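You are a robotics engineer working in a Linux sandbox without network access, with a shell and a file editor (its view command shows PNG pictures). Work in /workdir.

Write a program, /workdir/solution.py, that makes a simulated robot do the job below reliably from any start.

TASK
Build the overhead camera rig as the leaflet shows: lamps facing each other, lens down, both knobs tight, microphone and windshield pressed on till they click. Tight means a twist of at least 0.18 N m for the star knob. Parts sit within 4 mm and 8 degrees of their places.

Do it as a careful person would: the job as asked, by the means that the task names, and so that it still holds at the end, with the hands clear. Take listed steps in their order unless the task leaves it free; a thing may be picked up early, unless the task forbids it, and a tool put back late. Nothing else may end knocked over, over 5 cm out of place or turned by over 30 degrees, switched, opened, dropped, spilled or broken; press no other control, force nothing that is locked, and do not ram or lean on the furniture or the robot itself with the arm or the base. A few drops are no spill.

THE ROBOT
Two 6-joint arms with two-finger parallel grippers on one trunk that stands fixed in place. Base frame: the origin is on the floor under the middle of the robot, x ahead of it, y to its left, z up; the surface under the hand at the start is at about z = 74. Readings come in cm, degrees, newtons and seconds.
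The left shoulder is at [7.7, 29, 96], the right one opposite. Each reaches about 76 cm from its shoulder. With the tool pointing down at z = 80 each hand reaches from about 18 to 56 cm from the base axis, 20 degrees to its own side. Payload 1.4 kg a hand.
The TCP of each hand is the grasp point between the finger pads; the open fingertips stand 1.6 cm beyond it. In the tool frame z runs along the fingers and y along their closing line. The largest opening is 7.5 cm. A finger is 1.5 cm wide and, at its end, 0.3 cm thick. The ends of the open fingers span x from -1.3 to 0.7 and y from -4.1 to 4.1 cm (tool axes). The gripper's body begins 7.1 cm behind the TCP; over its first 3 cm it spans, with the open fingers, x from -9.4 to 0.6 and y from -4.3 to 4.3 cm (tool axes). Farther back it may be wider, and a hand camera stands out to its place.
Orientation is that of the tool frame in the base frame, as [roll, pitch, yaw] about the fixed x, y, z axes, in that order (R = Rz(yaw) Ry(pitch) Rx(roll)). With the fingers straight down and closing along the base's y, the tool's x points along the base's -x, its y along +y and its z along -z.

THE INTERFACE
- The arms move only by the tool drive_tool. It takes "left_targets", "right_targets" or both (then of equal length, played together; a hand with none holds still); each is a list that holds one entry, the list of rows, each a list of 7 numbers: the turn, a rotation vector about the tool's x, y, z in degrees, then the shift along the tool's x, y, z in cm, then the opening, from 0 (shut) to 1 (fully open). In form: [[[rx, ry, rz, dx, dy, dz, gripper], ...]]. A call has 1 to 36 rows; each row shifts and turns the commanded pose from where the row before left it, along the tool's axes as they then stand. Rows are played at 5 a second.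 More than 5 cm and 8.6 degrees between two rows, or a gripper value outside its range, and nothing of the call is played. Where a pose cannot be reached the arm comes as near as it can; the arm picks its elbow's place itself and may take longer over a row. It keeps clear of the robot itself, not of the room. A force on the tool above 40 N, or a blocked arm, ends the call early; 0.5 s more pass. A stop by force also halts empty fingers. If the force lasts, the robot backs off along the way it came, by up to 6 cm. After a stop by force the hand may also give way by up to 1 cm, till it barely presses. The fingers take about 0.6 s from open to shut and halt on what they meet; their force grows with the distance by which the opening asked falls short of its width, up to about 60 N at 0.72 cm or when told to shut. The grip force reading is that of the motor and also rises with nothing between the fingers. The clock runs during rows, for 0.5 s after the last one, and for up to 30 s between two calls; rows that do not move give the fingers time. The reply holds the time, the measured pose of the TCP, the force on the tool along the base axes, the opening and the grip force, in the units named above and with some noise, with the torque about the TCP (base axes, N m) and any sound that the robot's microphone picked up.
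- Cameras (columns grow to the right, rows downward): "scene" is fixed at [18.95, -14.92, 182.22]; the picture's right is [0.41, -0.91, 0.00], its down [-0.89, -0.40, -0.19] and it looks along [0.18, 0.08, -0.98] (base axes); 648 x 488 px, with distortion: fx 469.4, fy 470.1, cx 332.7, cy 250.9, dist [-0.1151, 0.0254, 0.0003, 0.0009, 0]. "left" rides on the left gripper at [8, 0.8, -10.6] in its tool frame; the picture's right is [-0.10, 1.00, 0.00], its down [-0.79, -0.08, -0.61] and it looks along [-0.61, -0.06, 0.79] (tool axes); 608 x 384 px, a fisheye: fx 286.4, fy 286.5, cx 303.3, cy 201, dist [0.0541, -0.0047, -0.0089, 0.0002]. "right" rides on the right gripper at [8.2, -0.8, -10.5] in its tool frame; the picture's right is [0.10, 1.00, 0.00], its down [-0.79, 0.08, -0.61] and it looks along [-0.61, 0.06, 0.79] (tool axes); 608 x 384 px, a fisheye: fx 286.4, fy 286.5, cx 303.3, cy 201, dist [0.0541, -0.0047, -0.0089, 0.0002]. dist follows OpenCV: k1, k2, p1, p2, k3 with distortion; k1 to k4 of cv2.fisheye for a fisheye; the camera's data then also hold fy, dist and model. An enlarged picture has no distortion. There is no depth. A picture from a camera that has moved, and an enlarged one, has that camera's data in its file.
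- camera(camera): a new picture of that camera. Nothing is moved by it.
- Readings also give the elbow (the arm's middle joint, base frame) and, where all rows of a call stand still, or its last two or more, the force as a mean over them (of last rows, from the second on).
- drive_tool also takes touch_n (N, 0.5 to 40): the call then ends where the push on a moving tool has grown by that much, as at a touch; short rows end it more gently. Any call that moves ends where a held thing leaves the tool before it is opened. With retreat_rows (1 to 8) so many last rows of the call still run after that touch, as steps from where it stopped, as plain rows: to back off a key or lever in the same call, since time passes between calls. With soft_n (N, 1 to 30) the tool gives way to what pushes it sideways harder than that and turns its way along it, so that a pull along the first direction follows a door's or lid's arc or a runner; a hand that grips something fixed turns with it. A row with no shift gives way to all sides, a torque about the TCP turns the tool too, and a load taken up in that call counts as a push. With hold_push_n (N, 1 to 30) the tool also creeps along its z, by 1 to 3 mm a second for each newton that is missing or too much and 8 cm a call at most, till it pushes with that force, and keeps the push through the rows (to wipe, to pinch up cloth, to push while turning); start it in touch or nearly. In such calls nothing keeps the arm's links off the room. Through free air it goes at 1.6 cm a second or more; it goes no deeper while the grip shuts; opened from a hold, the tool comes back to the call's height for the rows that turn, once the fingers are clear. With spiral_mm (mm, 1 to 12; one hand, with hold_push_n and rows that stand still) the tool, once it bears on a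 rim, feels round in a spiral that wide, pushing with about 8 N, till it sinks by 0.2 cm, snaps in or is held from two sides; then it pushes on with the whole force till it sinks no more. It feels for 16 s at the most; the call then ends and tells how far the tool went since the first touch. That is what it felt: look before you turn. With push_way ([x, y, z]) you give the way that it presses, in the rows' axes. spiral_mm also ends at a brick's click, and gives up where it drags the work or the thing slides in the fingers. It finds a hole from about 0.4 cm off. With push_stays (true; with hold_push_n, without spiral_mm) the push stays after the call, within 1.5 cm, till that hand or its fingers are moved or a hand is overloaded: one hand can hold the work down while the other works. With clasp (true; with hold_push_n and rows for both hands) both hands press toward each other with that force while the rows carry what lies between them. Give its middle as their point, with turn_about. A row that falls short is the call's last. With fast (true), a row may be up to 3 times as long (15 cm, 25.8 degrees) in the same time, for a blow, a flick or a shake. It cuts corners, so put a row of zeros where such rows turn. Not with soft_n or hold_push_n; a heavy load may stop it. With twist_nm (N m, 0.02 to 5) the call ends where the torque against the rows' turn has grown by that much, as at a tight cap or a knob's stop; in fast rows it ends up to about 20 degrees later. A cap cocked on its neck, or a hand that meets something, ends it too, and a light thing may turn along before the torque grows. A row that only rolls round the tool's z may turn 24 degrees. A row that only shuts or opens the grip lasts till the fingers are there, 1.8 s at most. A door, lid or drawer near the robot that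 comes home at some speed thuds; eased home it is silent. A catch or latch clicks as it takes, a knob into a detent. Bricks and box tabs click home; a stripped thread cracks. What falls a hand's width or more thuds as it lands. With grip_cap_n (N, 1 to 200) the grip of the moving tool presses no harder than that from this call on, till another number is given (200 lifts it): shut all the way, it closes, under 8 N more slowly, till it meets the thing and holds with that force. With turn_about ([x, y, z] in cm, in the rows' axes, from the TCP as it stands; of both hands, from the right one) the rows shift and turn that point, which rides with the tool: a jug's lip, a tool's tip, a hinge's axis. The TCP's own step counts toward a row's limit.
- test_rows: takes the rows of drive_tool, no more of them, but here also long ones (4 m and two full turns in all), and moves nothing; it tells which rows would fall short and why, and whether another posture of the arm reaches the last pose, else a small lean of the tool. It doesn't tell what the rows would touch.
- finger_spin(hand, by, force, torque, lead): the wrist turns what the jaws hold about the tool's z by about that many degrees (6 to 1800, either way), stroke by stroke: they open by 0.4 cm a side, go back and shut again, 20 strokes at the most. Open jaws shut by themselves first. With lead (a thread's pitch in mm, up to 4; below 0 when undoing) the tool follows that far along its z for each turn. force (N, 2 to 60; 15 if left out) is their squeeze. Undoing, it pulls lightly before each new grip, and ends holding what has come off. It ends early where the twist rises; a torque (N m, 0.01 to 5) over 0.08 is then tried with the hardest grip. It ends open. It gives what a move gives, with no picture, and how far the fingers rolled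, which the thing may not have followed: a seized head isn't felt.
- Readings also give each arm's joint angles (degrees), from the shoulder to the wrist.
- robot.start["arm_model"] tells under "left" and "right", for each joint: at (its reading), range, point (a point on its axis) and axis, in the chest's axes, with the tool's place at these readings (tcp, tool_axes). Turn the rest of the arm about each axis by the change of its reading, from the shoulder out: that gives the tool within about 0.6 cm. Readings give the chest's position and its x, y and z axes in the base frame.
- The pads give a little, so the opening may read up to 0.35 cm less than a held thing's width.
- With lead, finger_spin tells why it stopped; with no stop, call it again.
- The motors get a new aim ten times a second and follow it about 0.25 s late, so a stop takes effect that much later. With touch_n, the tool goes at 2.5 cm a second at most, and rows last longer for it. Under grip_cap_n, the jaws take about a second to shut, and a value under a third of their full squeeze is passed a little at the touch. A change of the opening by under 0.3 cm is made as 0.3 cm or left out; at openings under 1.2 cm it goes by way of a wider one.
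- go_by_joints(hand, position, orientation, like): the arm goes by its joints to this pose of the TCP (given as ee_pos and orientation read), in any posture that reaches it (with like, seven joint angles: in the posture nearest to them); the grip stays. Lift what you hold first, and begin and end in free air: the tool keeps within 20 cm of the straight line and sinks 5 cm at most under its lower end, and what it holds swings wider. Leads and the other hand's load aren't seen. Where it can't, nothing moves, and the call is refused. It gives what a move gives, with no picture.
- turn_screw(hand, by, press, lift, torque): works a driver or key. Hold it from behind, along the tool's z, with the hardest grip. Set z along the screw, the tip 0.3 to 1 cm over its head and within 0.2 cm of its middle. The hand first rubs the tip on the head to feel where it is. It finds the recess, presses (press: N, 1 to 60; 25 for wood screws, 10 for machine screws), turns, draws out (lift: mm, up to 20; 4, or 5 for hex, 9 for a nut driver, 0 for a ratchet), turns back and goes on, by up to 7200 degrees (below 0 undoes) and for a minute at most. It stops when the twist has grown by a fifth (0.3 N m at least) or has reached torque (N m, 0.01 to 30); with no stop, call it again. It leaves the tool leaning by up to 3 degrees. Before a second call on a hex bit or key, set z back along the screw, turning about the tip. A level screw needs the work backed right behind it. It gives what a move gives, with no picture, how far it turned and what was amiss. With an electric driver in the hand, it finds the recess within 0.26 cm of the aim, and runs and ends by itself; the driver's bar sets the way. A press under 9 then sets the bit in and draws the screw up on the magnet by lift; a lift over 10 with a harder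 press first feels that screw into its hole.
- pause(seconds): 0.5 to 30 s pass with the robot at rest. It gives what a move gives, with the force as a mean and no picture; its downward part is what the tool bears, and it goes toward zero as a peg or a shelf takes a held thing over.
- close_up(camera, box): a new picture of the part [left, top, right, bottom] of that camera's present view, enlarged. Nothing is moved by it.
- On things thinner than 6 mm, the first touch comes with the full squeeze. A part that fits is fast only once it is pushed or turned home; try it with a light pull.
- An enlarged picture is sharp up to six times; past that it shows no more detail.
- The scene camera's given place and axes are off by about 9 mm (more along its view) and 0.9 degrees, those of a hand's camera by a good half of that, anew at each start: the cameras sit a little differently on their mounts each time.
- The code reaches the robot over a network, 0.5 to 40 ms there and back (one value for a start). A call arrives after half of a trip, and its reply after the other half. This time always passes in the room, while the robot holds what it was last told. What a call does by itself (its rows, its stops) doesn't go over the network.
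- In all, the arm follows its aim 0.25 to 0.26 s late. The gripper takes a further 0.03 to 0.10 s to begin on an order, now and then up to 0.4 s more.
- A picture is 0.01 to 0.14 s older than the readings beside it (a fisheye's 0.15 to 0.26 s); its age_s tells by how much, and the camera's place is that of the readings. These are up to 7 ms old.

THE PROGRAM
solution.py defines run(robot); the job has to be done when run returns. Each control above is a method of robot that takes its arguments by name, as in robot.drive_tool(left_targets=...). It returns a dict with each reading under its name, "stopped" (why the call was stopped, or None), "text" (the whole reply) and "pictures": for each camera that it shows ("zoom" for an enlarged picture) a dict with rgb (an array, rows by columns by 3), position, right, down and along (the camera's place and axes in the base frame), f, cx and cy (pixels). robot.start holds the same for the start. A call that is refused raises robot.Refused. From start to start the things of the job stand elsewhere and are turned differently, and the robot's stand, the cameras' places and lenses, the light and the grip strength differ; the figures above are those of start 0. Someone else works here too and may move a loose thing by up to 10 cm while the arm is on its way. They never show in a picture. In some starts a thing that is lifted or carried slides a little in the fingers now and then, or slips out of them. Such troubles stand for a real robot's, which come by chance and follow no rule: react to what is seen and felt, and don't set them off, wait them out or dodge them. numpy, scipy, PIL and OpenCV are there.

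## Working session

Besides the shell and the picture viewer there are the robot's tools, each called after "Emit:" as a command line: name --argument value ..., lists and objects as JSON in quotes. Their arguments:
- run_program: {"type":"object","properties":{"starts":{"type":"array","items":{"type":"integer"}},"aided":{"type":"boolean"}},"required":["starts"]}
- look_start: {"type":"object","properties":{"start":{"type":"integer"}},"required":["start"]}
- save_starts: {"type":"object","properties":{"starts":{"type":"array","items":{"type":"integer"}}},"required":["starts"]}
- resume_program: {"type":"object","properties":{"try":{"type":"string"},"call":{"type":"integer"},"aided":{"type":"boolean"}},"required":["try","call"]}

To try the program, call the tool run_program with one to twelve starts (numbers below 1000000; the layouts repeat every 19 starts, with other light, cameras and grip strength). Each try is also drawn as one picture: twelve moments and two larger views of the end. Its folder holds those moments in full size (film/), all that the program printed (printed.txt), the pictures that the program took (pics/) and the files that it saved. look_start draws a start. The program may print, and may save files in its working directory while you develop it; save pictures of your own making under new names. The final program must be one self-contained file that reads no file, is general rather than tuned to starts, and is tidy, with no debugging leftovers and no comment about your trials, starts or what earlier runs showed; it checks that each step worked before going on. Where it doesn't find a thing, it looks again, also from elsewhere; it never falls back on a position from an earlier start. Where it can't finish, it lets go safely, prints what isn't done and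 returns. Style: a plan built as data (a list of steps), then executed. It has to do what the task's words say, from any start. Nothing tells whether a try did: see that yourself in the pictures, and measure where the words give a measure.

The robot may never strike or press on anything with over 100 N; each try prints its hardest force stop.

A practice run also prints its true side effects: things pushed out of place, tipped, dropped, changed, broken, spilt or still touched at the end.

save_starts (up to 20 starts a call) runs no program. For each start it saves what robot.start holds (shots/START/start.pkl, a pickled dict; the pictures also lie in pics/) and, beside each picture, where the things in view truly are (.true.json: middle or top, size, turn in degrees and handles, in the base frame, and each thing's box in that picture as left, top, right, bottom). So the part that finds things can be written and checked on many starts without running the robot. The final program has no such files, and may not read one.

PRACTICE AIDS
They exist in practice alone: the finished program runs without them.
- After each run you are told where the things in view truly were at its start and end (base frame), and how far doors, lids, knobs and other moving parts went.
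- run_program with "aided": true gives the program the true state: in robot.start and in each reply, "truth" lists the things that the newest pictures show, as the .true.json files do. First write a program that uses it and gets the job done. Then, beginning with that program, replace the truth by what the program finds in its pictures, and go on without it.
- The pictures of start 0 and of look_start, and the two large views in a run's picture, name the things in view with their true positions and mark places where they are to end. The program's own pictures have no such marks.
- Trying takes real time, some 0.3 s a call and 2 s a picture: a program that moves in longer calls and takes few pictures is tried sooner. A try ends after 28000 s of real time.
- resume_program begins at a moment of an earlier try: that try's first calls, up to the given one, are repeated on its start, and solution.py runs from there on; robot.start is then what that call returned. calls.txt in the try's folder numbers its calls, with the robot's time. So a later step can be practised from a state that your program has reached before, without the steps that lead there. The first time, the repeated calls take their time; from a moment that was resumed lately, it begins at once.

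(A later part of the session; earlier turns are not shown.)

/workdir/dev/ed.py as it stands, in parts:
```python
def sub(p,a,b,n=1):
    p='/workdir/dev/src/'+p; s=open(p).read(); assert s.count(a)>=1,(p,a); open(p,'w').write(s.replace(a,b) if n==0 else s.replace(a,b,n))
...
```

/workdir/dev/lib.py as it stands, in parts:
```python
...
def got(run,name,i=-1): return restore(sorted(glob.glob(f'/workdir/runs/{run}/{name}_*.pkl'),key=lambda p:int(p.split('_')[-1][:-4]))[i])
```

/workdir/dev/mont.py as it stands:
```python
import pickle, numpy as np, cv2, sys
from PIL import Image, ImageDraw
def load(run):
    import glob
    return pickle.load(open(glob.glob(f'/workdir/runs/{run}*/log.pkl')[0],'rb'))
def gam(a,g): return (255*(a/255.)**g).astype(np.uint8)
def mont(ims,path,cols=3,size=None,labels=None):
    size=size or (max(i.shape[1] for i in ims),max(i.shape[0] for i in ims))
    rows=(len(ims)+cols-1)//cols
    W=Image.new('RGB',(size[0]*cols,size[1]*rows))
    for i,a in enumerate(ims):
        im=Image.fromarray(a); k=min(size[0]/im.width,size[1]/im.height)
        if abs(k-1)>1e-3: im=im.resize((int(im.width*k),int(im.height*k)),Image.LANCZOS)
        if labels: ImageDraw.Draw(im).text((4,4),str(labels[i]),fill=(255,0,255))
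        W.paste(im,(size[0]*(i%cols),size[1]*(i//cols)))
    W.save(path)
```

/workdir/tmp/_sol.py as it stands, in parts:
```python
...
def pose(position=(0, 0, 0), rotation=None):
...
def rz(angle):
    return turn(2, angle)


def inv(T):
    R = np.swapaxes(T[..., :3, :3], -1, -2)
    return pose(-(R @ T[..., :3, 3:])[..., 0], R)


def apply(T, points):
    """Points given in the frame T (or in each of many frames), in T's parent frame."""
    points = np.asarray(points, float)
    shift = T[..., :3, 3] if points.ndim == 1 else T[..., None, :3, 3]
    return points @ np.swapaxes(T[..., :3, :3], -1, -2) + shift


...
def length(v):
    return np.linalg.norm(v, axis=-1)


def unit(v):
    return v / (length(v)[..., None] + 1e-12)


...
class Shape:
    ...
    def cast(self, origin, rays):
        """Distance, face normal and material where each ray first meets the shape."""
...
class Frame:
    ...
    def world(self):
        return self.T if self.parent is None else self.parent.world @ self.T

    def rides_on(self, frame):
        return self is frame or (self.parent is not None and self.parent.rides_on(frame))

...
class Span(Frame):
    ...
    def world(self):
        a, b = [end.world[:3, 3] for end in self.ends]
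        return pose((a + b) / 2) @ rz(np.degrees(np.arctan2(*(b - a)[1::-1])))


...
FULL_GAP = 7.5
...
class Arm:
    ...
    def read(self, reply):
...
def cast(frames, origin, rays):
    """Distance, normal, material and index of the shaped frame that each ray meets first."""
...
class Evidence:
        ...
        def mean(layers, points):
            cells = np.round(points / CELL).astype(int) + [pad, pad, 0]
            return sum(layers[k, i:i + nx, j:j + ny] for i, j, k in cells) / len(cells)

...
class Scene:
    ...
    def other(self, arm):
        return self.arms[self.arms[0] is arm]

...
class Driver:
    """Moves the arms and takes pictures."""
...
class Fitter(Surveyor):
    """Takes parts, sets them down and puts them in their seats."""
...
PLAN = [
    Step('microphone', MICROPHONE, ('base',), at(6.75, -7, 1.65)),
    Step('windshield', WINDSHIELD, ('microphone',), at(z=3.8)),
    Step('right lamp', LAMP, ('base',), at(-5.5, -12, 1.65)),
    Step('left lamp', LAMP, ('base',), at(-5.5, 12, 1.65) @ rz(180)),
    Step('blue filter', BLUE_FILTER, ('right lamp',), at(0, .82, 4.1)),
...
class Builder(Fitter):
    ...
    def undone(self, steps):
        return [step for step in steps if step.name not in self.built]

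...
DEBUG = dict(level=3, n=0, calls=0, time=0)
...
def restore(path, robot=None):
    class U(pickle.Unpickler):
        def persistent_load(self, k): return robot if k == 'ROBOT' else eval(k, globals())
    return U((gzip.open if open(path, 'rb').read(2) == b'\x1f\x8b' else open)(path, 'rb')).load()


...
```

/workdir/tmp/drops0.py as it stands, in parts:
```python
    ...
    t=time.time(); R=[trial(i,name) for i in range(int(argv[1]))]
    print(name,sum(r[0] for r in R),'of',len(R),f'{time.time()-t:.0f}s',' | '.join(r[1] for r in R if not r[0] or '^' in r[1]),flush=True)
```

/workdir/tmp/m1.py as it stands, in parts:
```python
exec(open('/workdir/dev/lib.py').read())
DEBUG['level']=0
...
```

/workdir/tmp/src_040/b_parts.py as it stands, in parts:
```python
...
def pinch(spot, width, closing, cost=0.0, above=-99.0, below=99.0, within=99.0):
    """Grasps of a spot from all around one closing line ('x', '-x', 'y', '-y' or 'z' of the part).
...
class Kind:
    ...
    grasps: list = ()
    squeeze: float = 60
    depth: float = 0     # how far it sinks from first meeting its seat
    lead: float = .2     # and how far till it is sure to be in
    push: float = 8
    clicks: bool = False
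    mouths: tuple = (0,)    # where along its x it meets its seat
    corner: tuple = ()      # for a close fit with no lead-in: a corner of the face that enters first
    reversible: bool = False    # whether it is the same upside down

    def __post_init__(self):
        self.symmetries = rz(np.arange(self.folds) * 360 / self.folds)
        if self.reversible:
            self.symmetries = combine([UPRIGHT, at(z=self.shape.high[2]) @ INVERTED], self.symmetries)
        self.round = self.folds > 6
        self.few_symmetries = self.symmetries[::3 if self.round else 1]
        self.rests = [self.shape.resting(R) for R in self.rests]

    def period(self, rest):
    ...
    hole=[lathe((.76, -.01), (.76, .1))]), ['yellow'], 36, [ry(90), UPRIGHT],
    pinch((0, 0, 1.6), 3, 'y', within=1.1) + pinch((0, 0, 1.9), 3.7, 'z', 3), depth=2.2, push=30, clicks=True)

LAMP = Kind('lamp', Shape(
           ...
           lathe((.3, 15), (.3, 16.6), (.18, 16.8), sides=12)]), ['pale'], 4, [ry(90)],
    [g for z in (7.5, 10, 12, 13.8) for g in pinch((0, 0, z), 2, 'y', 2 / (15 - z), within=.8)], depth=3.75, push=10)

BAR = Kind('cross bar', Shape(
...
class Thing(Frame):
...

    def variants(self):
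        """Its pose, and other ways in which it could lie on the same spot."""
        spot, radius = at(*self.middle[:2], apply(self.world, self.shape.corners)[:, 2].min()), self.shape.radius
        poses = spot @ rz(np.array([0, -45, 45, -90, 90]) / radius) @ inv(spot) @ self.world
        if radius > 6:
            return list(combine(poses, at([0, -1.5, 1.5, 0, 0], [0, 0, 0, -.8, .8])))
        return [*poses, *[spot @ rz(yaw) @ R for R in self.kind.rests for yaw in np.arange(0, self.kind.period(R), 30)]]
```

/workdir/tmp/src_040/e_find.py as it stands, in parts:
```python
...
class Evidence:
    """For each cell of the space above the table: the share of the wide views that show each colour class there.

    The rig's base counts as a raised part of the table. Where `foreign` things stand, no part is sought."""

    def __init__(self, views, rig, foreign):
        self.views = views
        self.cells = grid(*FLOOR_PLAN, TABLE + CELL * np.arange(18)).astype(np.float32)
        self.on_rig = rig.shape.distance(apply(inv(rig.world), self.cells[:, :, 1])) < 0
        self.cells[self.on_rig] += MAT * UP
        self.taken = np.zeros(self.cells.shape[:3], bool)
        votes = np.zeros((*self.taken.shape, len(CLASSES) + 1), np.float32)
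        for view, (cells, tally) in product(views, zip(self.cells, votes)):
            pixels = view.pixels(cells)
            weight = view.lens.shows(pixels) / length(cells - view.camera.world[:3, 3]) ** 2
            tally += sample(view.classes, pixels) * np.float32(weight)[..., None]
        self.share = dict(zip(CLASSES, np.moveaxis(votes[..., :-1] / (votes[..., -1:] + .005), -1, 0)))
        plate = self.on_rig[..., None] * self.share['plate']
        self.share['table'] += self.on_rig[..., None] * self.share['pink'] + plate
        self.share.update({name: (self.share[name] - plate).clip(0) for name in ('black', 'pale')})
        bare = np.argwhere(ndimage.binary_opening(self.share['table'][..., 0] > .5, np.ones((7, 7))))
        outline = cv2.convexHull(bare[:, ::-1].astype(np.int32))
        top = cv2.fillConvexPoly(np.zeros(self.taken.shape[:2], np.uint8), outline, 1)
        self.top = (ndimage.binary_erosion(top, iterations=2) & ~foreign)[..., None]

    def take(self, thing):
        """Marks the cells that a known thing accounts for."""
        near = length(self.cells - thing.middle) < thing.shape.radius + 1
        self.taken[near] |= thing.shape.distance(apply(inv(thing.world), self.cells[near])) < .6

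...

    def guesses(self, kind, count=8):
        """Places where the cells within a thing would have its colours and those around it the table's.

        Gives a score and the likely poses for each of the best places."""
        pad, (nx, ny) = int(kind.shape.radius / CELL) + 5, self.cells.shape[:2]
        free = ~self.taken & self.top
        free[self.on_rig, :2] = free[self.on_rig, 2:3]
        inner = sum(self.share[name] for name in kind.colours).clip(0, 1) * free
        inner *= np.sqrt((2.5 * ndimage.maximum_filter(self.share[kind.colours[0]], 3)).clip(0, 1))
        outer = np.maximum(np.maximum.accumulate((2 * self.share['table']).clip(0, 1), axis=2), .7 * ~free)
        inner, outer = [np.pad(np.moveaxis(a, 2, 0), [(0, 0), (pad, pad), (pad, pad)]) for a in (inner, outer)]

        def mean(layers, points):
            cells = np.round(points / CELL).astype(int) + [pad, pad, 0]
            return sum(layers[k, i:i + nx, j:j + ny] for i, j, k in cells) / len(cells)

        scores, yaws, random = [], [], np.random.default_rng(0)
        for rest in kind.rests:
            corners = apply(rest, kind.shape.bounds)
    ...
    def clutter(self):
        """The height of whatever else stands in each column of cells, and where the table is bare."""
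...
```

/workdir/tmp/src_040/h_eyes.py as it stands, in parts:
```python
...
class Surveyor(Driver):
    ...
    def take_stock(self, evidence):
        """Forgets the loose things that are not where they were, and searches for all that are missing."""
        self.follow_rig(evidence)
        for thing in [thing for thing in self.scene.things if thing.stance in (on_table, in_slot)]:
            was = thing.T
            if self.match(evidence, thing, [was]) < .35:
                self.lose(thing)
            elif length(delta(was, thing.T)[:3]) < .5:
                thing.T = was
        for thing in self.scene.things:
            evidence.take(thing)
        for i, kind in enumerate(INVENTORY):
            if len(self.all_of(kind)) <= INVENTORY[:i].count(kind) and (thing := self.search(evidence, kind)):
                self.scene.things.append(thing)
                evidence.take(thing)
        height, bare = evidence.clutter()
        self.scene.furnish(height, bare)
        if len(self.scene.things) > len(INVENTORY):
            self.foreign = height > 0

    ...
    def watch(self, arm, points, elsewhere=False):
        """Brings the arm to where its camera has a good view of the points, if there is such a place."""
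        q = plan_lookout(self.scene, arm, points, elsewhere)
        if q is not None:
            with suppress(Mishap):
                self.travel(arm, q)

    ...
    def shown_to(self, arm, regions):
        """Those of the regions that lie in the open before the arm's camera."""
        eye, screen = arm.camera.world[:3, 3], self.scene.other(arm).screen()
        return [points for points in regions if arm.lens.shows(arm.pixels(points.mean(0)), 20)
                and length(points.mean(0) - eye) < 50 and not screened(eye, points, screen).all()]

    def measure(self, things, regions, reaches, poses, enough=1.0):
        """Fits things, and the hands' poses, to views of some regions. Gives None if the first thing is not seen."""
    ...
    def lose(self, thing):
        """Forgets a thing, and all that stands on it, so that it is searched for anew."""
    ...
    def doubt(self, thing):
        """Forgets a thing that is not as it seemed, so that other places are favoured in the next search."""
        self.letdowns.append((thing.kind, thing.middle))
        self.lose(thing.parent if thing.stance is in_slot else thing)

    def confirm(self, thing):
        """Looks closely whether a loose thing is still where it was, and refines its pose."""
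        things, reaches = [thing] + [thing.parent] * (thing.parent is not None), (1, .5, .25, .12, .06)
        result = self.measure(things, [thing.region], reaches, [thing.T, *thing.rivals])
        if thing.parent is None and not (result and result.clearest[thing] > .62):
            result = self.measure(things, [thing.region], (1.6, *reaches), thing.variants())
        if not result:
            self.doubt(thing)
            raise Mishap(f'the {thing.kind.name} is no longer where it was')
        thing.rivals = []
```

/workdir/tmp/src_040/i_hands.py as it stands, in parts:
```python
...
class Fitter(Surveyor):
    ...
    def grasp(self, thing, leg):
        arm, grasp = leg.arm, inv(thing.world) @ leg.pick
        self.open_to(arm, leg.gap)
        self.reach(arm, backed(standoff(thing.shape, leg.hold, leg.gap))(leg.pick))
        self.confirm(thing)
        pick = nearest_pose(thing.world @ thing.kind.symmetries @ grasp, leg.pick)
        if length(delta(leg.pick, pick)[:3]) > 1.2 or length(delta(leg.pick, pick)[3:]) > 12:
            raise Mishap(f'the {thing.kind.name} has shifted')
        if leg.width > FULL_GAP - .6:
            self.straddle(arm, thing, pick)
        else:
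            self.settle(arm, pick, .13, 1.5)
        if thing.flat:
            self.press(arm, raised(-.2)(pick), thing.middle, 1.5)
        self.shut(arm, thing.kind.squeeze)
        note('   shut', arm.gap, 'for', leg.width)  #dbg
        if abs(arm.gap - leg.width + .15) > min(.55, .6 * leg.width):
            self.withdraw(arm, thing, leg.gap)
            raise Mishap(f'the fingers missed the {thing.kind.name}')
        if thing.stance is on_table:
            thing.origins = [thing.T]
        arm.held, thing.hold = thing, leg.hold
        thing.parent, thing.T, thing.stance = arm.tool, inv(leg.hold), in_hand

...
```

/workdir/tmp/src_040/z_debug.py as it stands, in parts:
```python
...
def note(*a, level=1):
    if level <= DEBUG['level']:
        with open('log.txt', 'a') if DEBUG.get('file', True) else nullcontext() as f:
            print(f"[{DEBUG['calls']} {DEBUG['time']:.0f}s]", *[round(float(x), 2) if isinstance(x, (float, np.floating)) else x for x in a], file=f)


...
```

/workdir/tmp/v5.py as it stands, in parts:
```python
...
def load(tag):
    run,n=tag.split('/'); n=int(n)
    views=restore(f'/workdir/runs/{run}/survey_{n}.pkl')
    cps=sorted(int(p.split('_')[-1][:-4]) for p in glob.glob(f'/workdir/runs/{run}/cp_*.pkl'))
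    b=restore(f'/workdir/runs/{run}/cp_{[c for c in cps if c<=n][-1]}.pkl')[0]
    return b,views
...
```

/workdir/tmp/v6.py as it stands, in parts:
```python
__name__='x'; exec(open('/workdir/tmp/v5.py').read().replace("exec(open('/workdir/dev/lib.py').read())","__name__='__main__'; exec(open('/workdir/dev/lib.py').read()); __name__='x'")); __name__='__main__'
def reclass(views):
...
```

View /workdir/tmp/a.png

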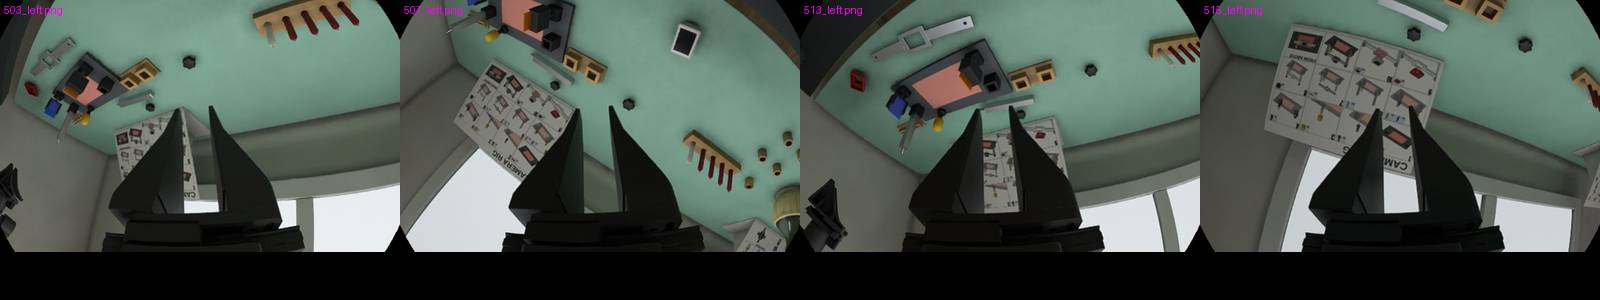

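View /workdir/tmp/sn.png

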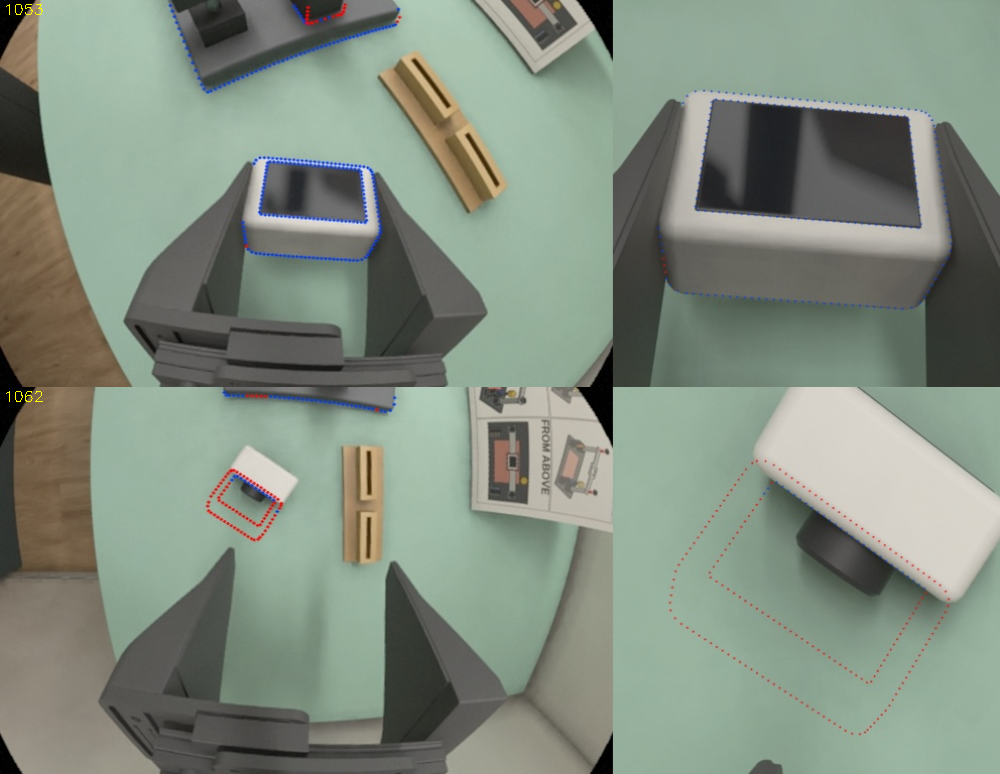

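```bash
cd /workdir; cat > tmp/m2.py <<'E'
exec(open('/workdir/dev/mont.py').read())
import glob
fs=[f for n in (478,480,490,492,*range(541,552)) for f in glob.glob(f'/workdir/runs/040_start1014/pics/{n}_*.png')]
print(fs)
mont([np.array(Image.open(f).convert('RGB')) for f in fs[:9]],'/workdir/tmp/a.png',3,(480,320),[f.split('/')[-1] for f in fs])
E
python tmp/m2.py
```

```text
['/workdir/runs/040_start1014/pics/478_left.png', '/workdir/runs/040_start1014/pics/480_right.png', '/workdir/runs/040_start1014/pics/490_left.png', '/workdir/runs/040_start1014/pics/492_right.png', '/workdir/runs/040_start1014/pics/542_left.png', '/workdir/runs/040_start1014/pics/543_zoom.png', '/workdir/runs/040_start1014/pics/546_left.png', '/workdir/runs/040_start1014/pics/547_zoom.png']
```

View /workdir/tmp/a.png

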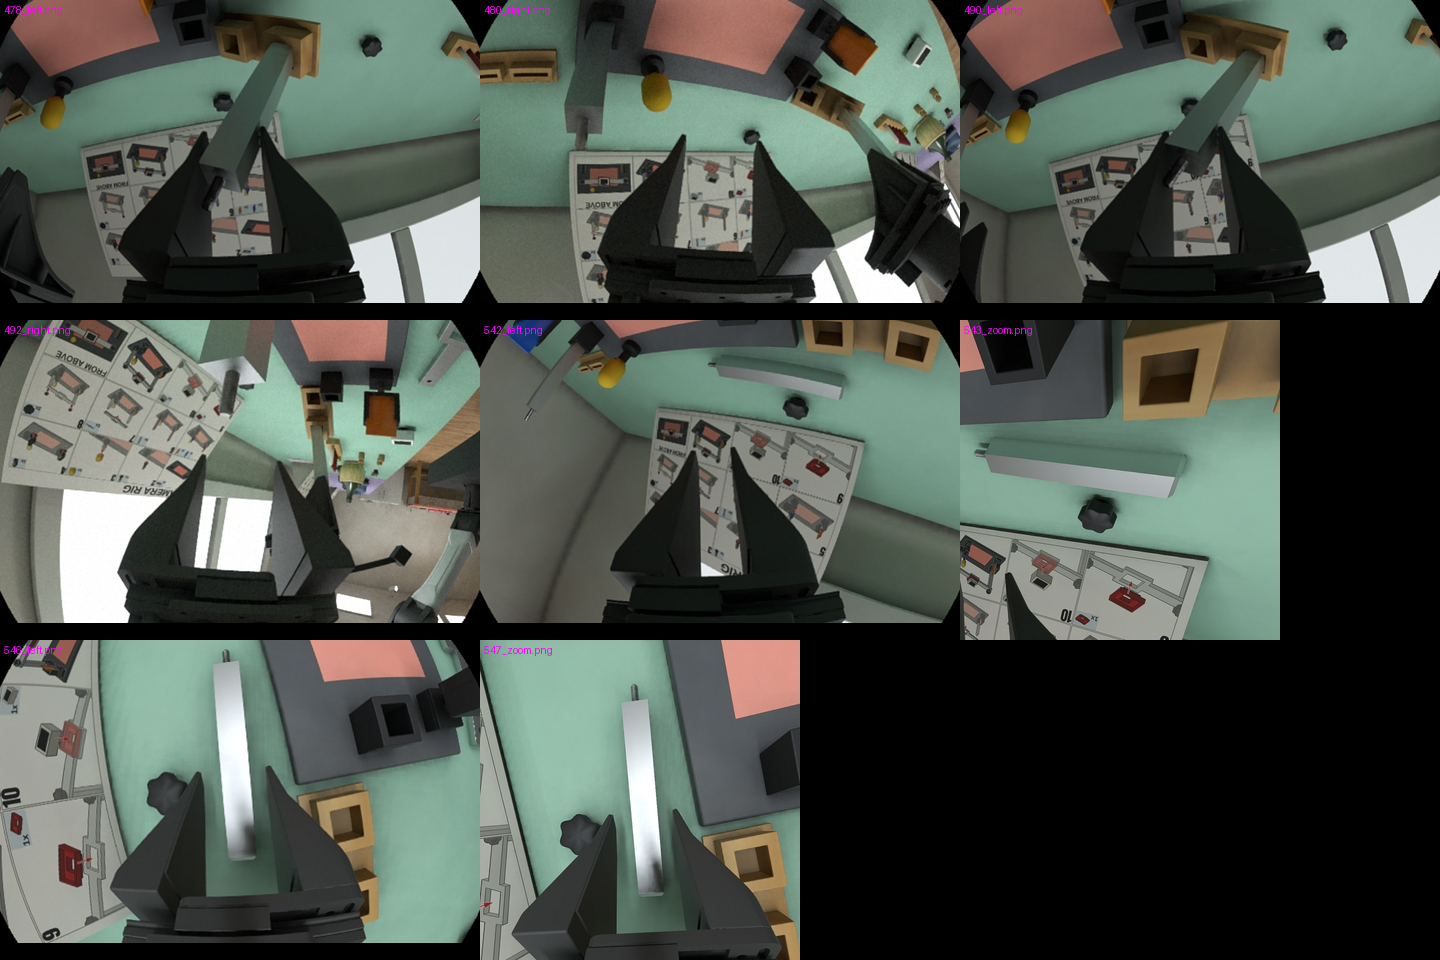

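```bash
cd /workdir; cat dev/ed.py; cat > tmp/e1.py <<'E'
exec(open('/workdir/dev/ed.py').read())
# end for end
sub('b_parts.py',"""    reversible: bool = False    # whether it is the same upside down
""","""    reversible: bool = False    # whether it is the same upside down
    waist: float = 0    # the height about which it looks much alike, though not the same, when turned end for end
""")
sub('b_parts.py',"""    pinch((0, 0, 1.6), 3, 'y', within=1.1) + pinch((0, 0, 1.9), 3.7, 'z', 3), depth=2.2, push=30, clicks=True)""",
"""    pinch((0, 0, 1.6), 3, 'y', within=1.1) + pinch((0, 0, 1.9), 3.7, 'z', 3),
    depth=2.2, push=30, clicks=True, waist=1.8)""")
sub('b_parts.py',"""2 / (15 - z), within=.8)], depth=3.75, push=10)""","""2 / (15 - z), within=.8)],
    depth=3.75, push=10, waist=7.6)""")
sub('b_parts.py',"""    def variants(self):
""","""    def both_ways(self):
        \"\"\"Its pose, and the same end for end if it lies on its side and could be mistaken so.\"\"\"
        waist = pose(apply(self.world, [0, 0, self.kind.waist]))
        lying = self.parent is None and self.kind.waist and abs(self.T[2, 2]) < .5
        return [self.T, waist @ rz(180) @ inv(waist) @ self.T] if lying else [self.T]

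    def variants(self):
""")
sub('h_eyes.py','''    def confirm(self, thing):
        """Looks closely whether a loose thing is still where it was, and refines its pose."""
        things, reaches = [thing] + [thing.parent] * (thing.parent is not None), (1, .5, .25, .12, .06)
        result = self.measure(things, [thing.region], reaches, [thing.T, *thing.rivals])
        if thing.parent is None and not (result and result.clearest[thing] > .62):
            result = self.measure(things, [thing.region], (1.6, *reaches), thing.variants())
        if not result:
            self.doubt(thing)
''','''    def sees(self, arm, thing):
        """Whether a thing lies before the arm's camera, with little of it hidden by other things."""
        eye, points = arm.camera.world[:3, 3], apply(thing.world, thing.shape.corners)
        others = [other for other in self.scene.things if not thing.rides_on(other)]
        clear = cast(others, eye, unit(points - eye))[0] > length(points - eye) - .5
        return clear.mean() > .6 and bool(self.shown_to(arm, [thing.region]))

    def confirm(self, arm, thing, again=False):
        """Looks closely whether a loose thing is still where it was, and refines its pose.

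        If the arm's view is blocked, the other one looks. If neither can, only a thing just seen is taken on trust."""
        if not self.sees(arm, thing):
            self.watch(self.scene.other(arm), thing.region)
        things, reaches = [thing] + [thing.parent] * (thing.parent is not None), (1, .5, .25, .12, .06)
        result = self.measure(things, [thing.region], reaches, [thing.T, *thing.rivals])
        if not result and again and not any(self.sees(each, thing) for each in self.arms):
            return
        if thing.parent is None and not (result and result.clearest[thing] > .62):
            result = self.measure(things, [thing.region], (1.6, *reaches), thing.variants())
        if result and len(thing.both_ways()) > 1:
            result = self.measure(things, [thing.region], reaches, thing.both_ways())
        if not result:
            self.doubt(thing)
''')
sub('i_hands.py',"        self.confirm(thing)\n","        self.confirm(arm, thing, again=True)\n")
sub('j_plan.py',"        self.confirm(thing)\n","        self.confirm(near, thing)\n")
E
python tmp/e1.py; ls runs/0{3,4}*/survey_*.pkl | awk -F/ '{print $2}' | uniq -c | awk '$1>1{printf "%s:%s ",$2,$1}'
```

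```text
def sub(p,a,b,n=1):
    p='/workdir/dev/src/'+p; s=open(p).read(); assert s.count(a)>=1,(p,a); open(p,'w').write(s.replace(a,b) if n==0 else s.replace(a,b,n))
def between(p,a,b,new):
    p='/workdir/dev/src/'+p; s=open(p).read(); i=s.index(a); j=s.index(b,i) if b else len(s); open(p,'w').write(s[:i]+new+s[j:])
030_start116:2 030_start123:2 030_start127:7 030_start132:4 030_start133:8 030_start138:4 031_start143:2 031_start151:4 031_start152:2 031_start153:2 031_start156:2 031_start158:2 031_start163:8 036_start170:3 036_start171:3 036_start172:2 036_start173:2 036_start176:2 036_start180:4 036_start183:3 036_start188:2 037_start180:4 038_start198:3 038_start203:2 038_start204:2 041_start1014:8 041_start1016:8 041_start1017:5 
```

```bash
cd /workdir; cat > tmp/e2.py <<'E'
exec(open('/workdir/dev/ed.py').read())
sub('b_parts.py',"""    pinch((0, 0, 1.6), 3, 'y', within=1.1) + pinch((0, 0, 1.9), 3.7, 'z', 3),
    depth=2.2, push=30, clicks=True, waist=1.8)""","""    pinch((0, 0, 1.6), 3, 'y', within=1.1) + pinch((0, 0, 1.9), 3.7, 'z', 3), depth=2.2, push=30, clicks=True)""")
sub('e_find.py','''    The rig's base counts as a raised part of the table. Where `foreign` things stand, no part is sought."""
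''','''    The rig's base counts as a raised part of the table. Once it is known where `foreign` things stand, no part is
    sought there, and whatever else covers the table may be one, though it mirrors other colours."""
''')
sub('e_find.py','''        self.top = (ndimage.binary_erosion(top, iterations=2) & ~foreign)[..., None]
''','''        self.top = (ndimage.binary_erosion(top, iterations=2) & ~foreign)[..., None]
        self.covered = (1 - self.share['table']).clip(0) ** 2 * foreign.any()
''')
sub('e_find.py','''    def guesses(self, kind, count=8):''','''    def guesses(self, kind, count=16):''')
sub('e_find.py','''        inner = sum(self.share[name] for name in kind.colours).clip(0, 1) * free
        inner *= np.sqrt((2.5 * ndimage.maximum_filter(self.share[kind.colours[0]], 3)).clip(0, 1))
''','''        inner = sum(self.share[name] for name in kind.colours).clip(0, 1)
        inner *= np.sqrt((2.5 * ndimage.maximum_filter(self.share[kind.colours[0]], 3)).clip(0, 1))
        inner = np.maximum(inner, .8 * self.covered) * free
''')
sub('h_eyes.py',"self.foreign = height > 0","self.foreign = ndimage.binary_dilation(height > 0, iterations=2)")
E
python tmp/e2.py; cat > dev/refind.py <<'E'
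"""python dev/refind.py RUN:CALL ... : repeats the search of a later survey"""
exec(open('/workdir/dev/lib.py').read())
DEBUG['level']=0
def num(p): return int(p.split('_')[-1][:-4])
FOREIGN={}
def refind(run,call,verbose=False):
    cps=sorted(glob.glob(f'/workdir/runs/{run}/cp_*.pkl'),key=num)
    b=restore([p for p in cps if num(p)<call][-1])[0]
    if run not in FOREIGN:
        b0=restore(cps[0])[0]; ev=Evidence(got(run,'survey',0),b0.rig,np.False_)
        for t in b0.scene.things: ev.take(t)
        FOREIGN[run]=ndimage.binary_dilation(ev.clutter()[0]>0,iterations=2)
    b.foreign=FOREIGN[run]; b.letdowns=[]
    for a in b.arms:
        if a.held: b.lose(a.held)
    lines=[]
    globals()['note']=lambda *a,level=1: lines.append(' '.join(map(str,a))) if 'trials' not in a[0] and ' rig' not in a[0] else None
    t=time.time(); b.take_stock(Evidence(restore(f'/workdir/runs/{run}/survey_{call}.pkl'),b.rig,b.foreign))
    print(run,call,f'{time.time()-t:.0f}s',' | '.join(l.strip().replace('score ','s').replace('support ','') for l in lines if verbose or 'score' not in l),len(lines),flush=True)
if __name__=='__main__':
    for a in sys.argv[1:]:
        r,c=a.split(':'); refind(r,int(c),True)
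E
export OMP_NUM_THREADS=1; python dev/refind.py 041_start1014:134 041_start1014:178 041_start1014:222 041_start1014:266 041_start1017:111 041_start1017:1035 2>&1 | cut -c1-600
```

```text
041_start1014 134 9s microphone [ 84.  -30.8] s0.76 0.17 | microphone [ 63.3 -12.4] s0.75 0.24 | microphone [ 74.7 -29.5] s0.70 0.20 | microphone [ 64.3 -13.1] s0.70 0.21 | microphone [ 43.4 -12.5] s0.69 0.69 | microphone [ 64.5 -11.1] s0.66 0.17 | microphone [ 82.4 -65.3] s0.60 0.15 | microphone [ 71.3 -65.7] s0.60 0.15 | microphone [ 74.8 -29.4] s0.60 0.20 | microphone [ 43.4  -12.54] 0.48 10
041_start1014 178 8s microphone [ 83.9 -30.7] s0.77 0.16 | microphone [ 66.8 -16.1] s0.74 0.37 | microphone [ 81.  -30.4] s0.70 0.16 | microphone [ 63.7 -14.4] s0.69 0.23 | microphone [ 63.3 -13.8] s0.66 0.13 | microphone [ 43.4 -12.6] s0.66 0.77 | microphone [ 43.41 -12.58] 0.51 7
041_start1014 222 7s microphone [ 83.4 -30.3] s0.80 0.16 | microphone [ 64.3 -13. ] s0.76 0.30 | microphone [ 81.1 -30.2] s0.72 0.15 | microphone [ 43.5 -12.6] s0.71 0.76 | microphone [ 64.  -14.8] s0.69 0.20 | microphone [ 43.46 -12.57] 0.54 6
041_start1014 266 7s microphone [ 82.8 -30.2] s0.80 0.18 | microphone [ 59.1 -13.9] s0.76 0.48 | microphone [ 80.4 -29.6] s0.73 0.15 | microphone [ 43.4 -12.6] s0.70 0.72 | microphone [ 82.3 -65.8] s0.70 0.18 | microphone [ 82.3 -33.2] s0.67 0.12 | microphone [ 43.44 -12.6 ] 0.51 7
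041_start1017 111 7s microphone [ 62.6 -23.9] s0.88 0.58 | microphone [ 81.2 -37.8] s0.71 0.11 | microphone [ 63.5 -27.1] s0.64 0.26 | microphone [ 62.61 -23.94] 0.51 4
041_start1017 1035 4s camera [29.5 16.4] s0.96 0.72 | camera [29.52 16.36] 0.69 2
```

```bash
cd /workdir; cat >> dev/src/z_debug.py <<'E'


if os.path.exists('/workdir/dev/dropcfg.txt'):
    _play, _grasp = Driver.play, Fitter.grasp
    _DROP = dict(rows=None, done=set(), rng=None, p=eval(open('/workdir/dev/dropcfg.txt').read()))
    def _grasp2(self, thing, leg):
        _grasp(self, thing, leg)
        if _DROP['rng'] is None: _DROP['rng'] = np.random.default_rng(int(abs(self.rig.T[0, 3]) * 1e7) % 2 ** 31)
        name = self.undone(PLAN)[0].name
        _DROP['rows'] = None
        if name not in _DROP['done'] and not thing.entered and _DROP['rng'].random() < _DROP['p'].get(thing.kind.name, 0):
            _DROP['rows'] = int(_DROP['rng'].integers(4, 20))
        _DROP['done'].add(name)
    def _play2(self, arm, aims, **options):
        if arm.held and _DROP['rows'] is not None and not options and arm.opening == 0:
            if len(aims) >= _DROP['rows']:
                n, _DROP['rows'] = _DROP['rows'], None
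                _play(self, arm, aims[:n])
                note('DROP', arm.held.kind.name, arm.held.middle)
                arm.opening = min((arm.gap + 1.2) / FULL_GAP, 1); _play(self, arm, [arm.aim] * 2)
                arm.opening = 0.0; _play(self, arm, [arm.aim] * 3)
                return 'DROPPED'
            _DROP['rows'] -= len(aims)
        return _play(self, arm, aims, **options)
    Driver.play, Fitter.grasp = _play2, _grasp2
E
echo "{'microphone':.4,'windshield':.4,'lamp':.25,'blue filter':.15,'orange filter':.15,'post':.35,'cross bar':.45,'star knob':.4,'cradle':.7,'camera':.8}" > dev/dropcfg.txt; python dev/build.py; python -c "import solution"; python dev/lint.py 2>&1 | tail -5
```

```text
unused persistent_load
unused io
attrs never read {'__setstate__', '__getstate__', '__repr__'}
attrs never set {'USUAL', 'STRAY', '__dict__', 'PRIOR'}
lines 2640 >120: 14 >130: 12
```

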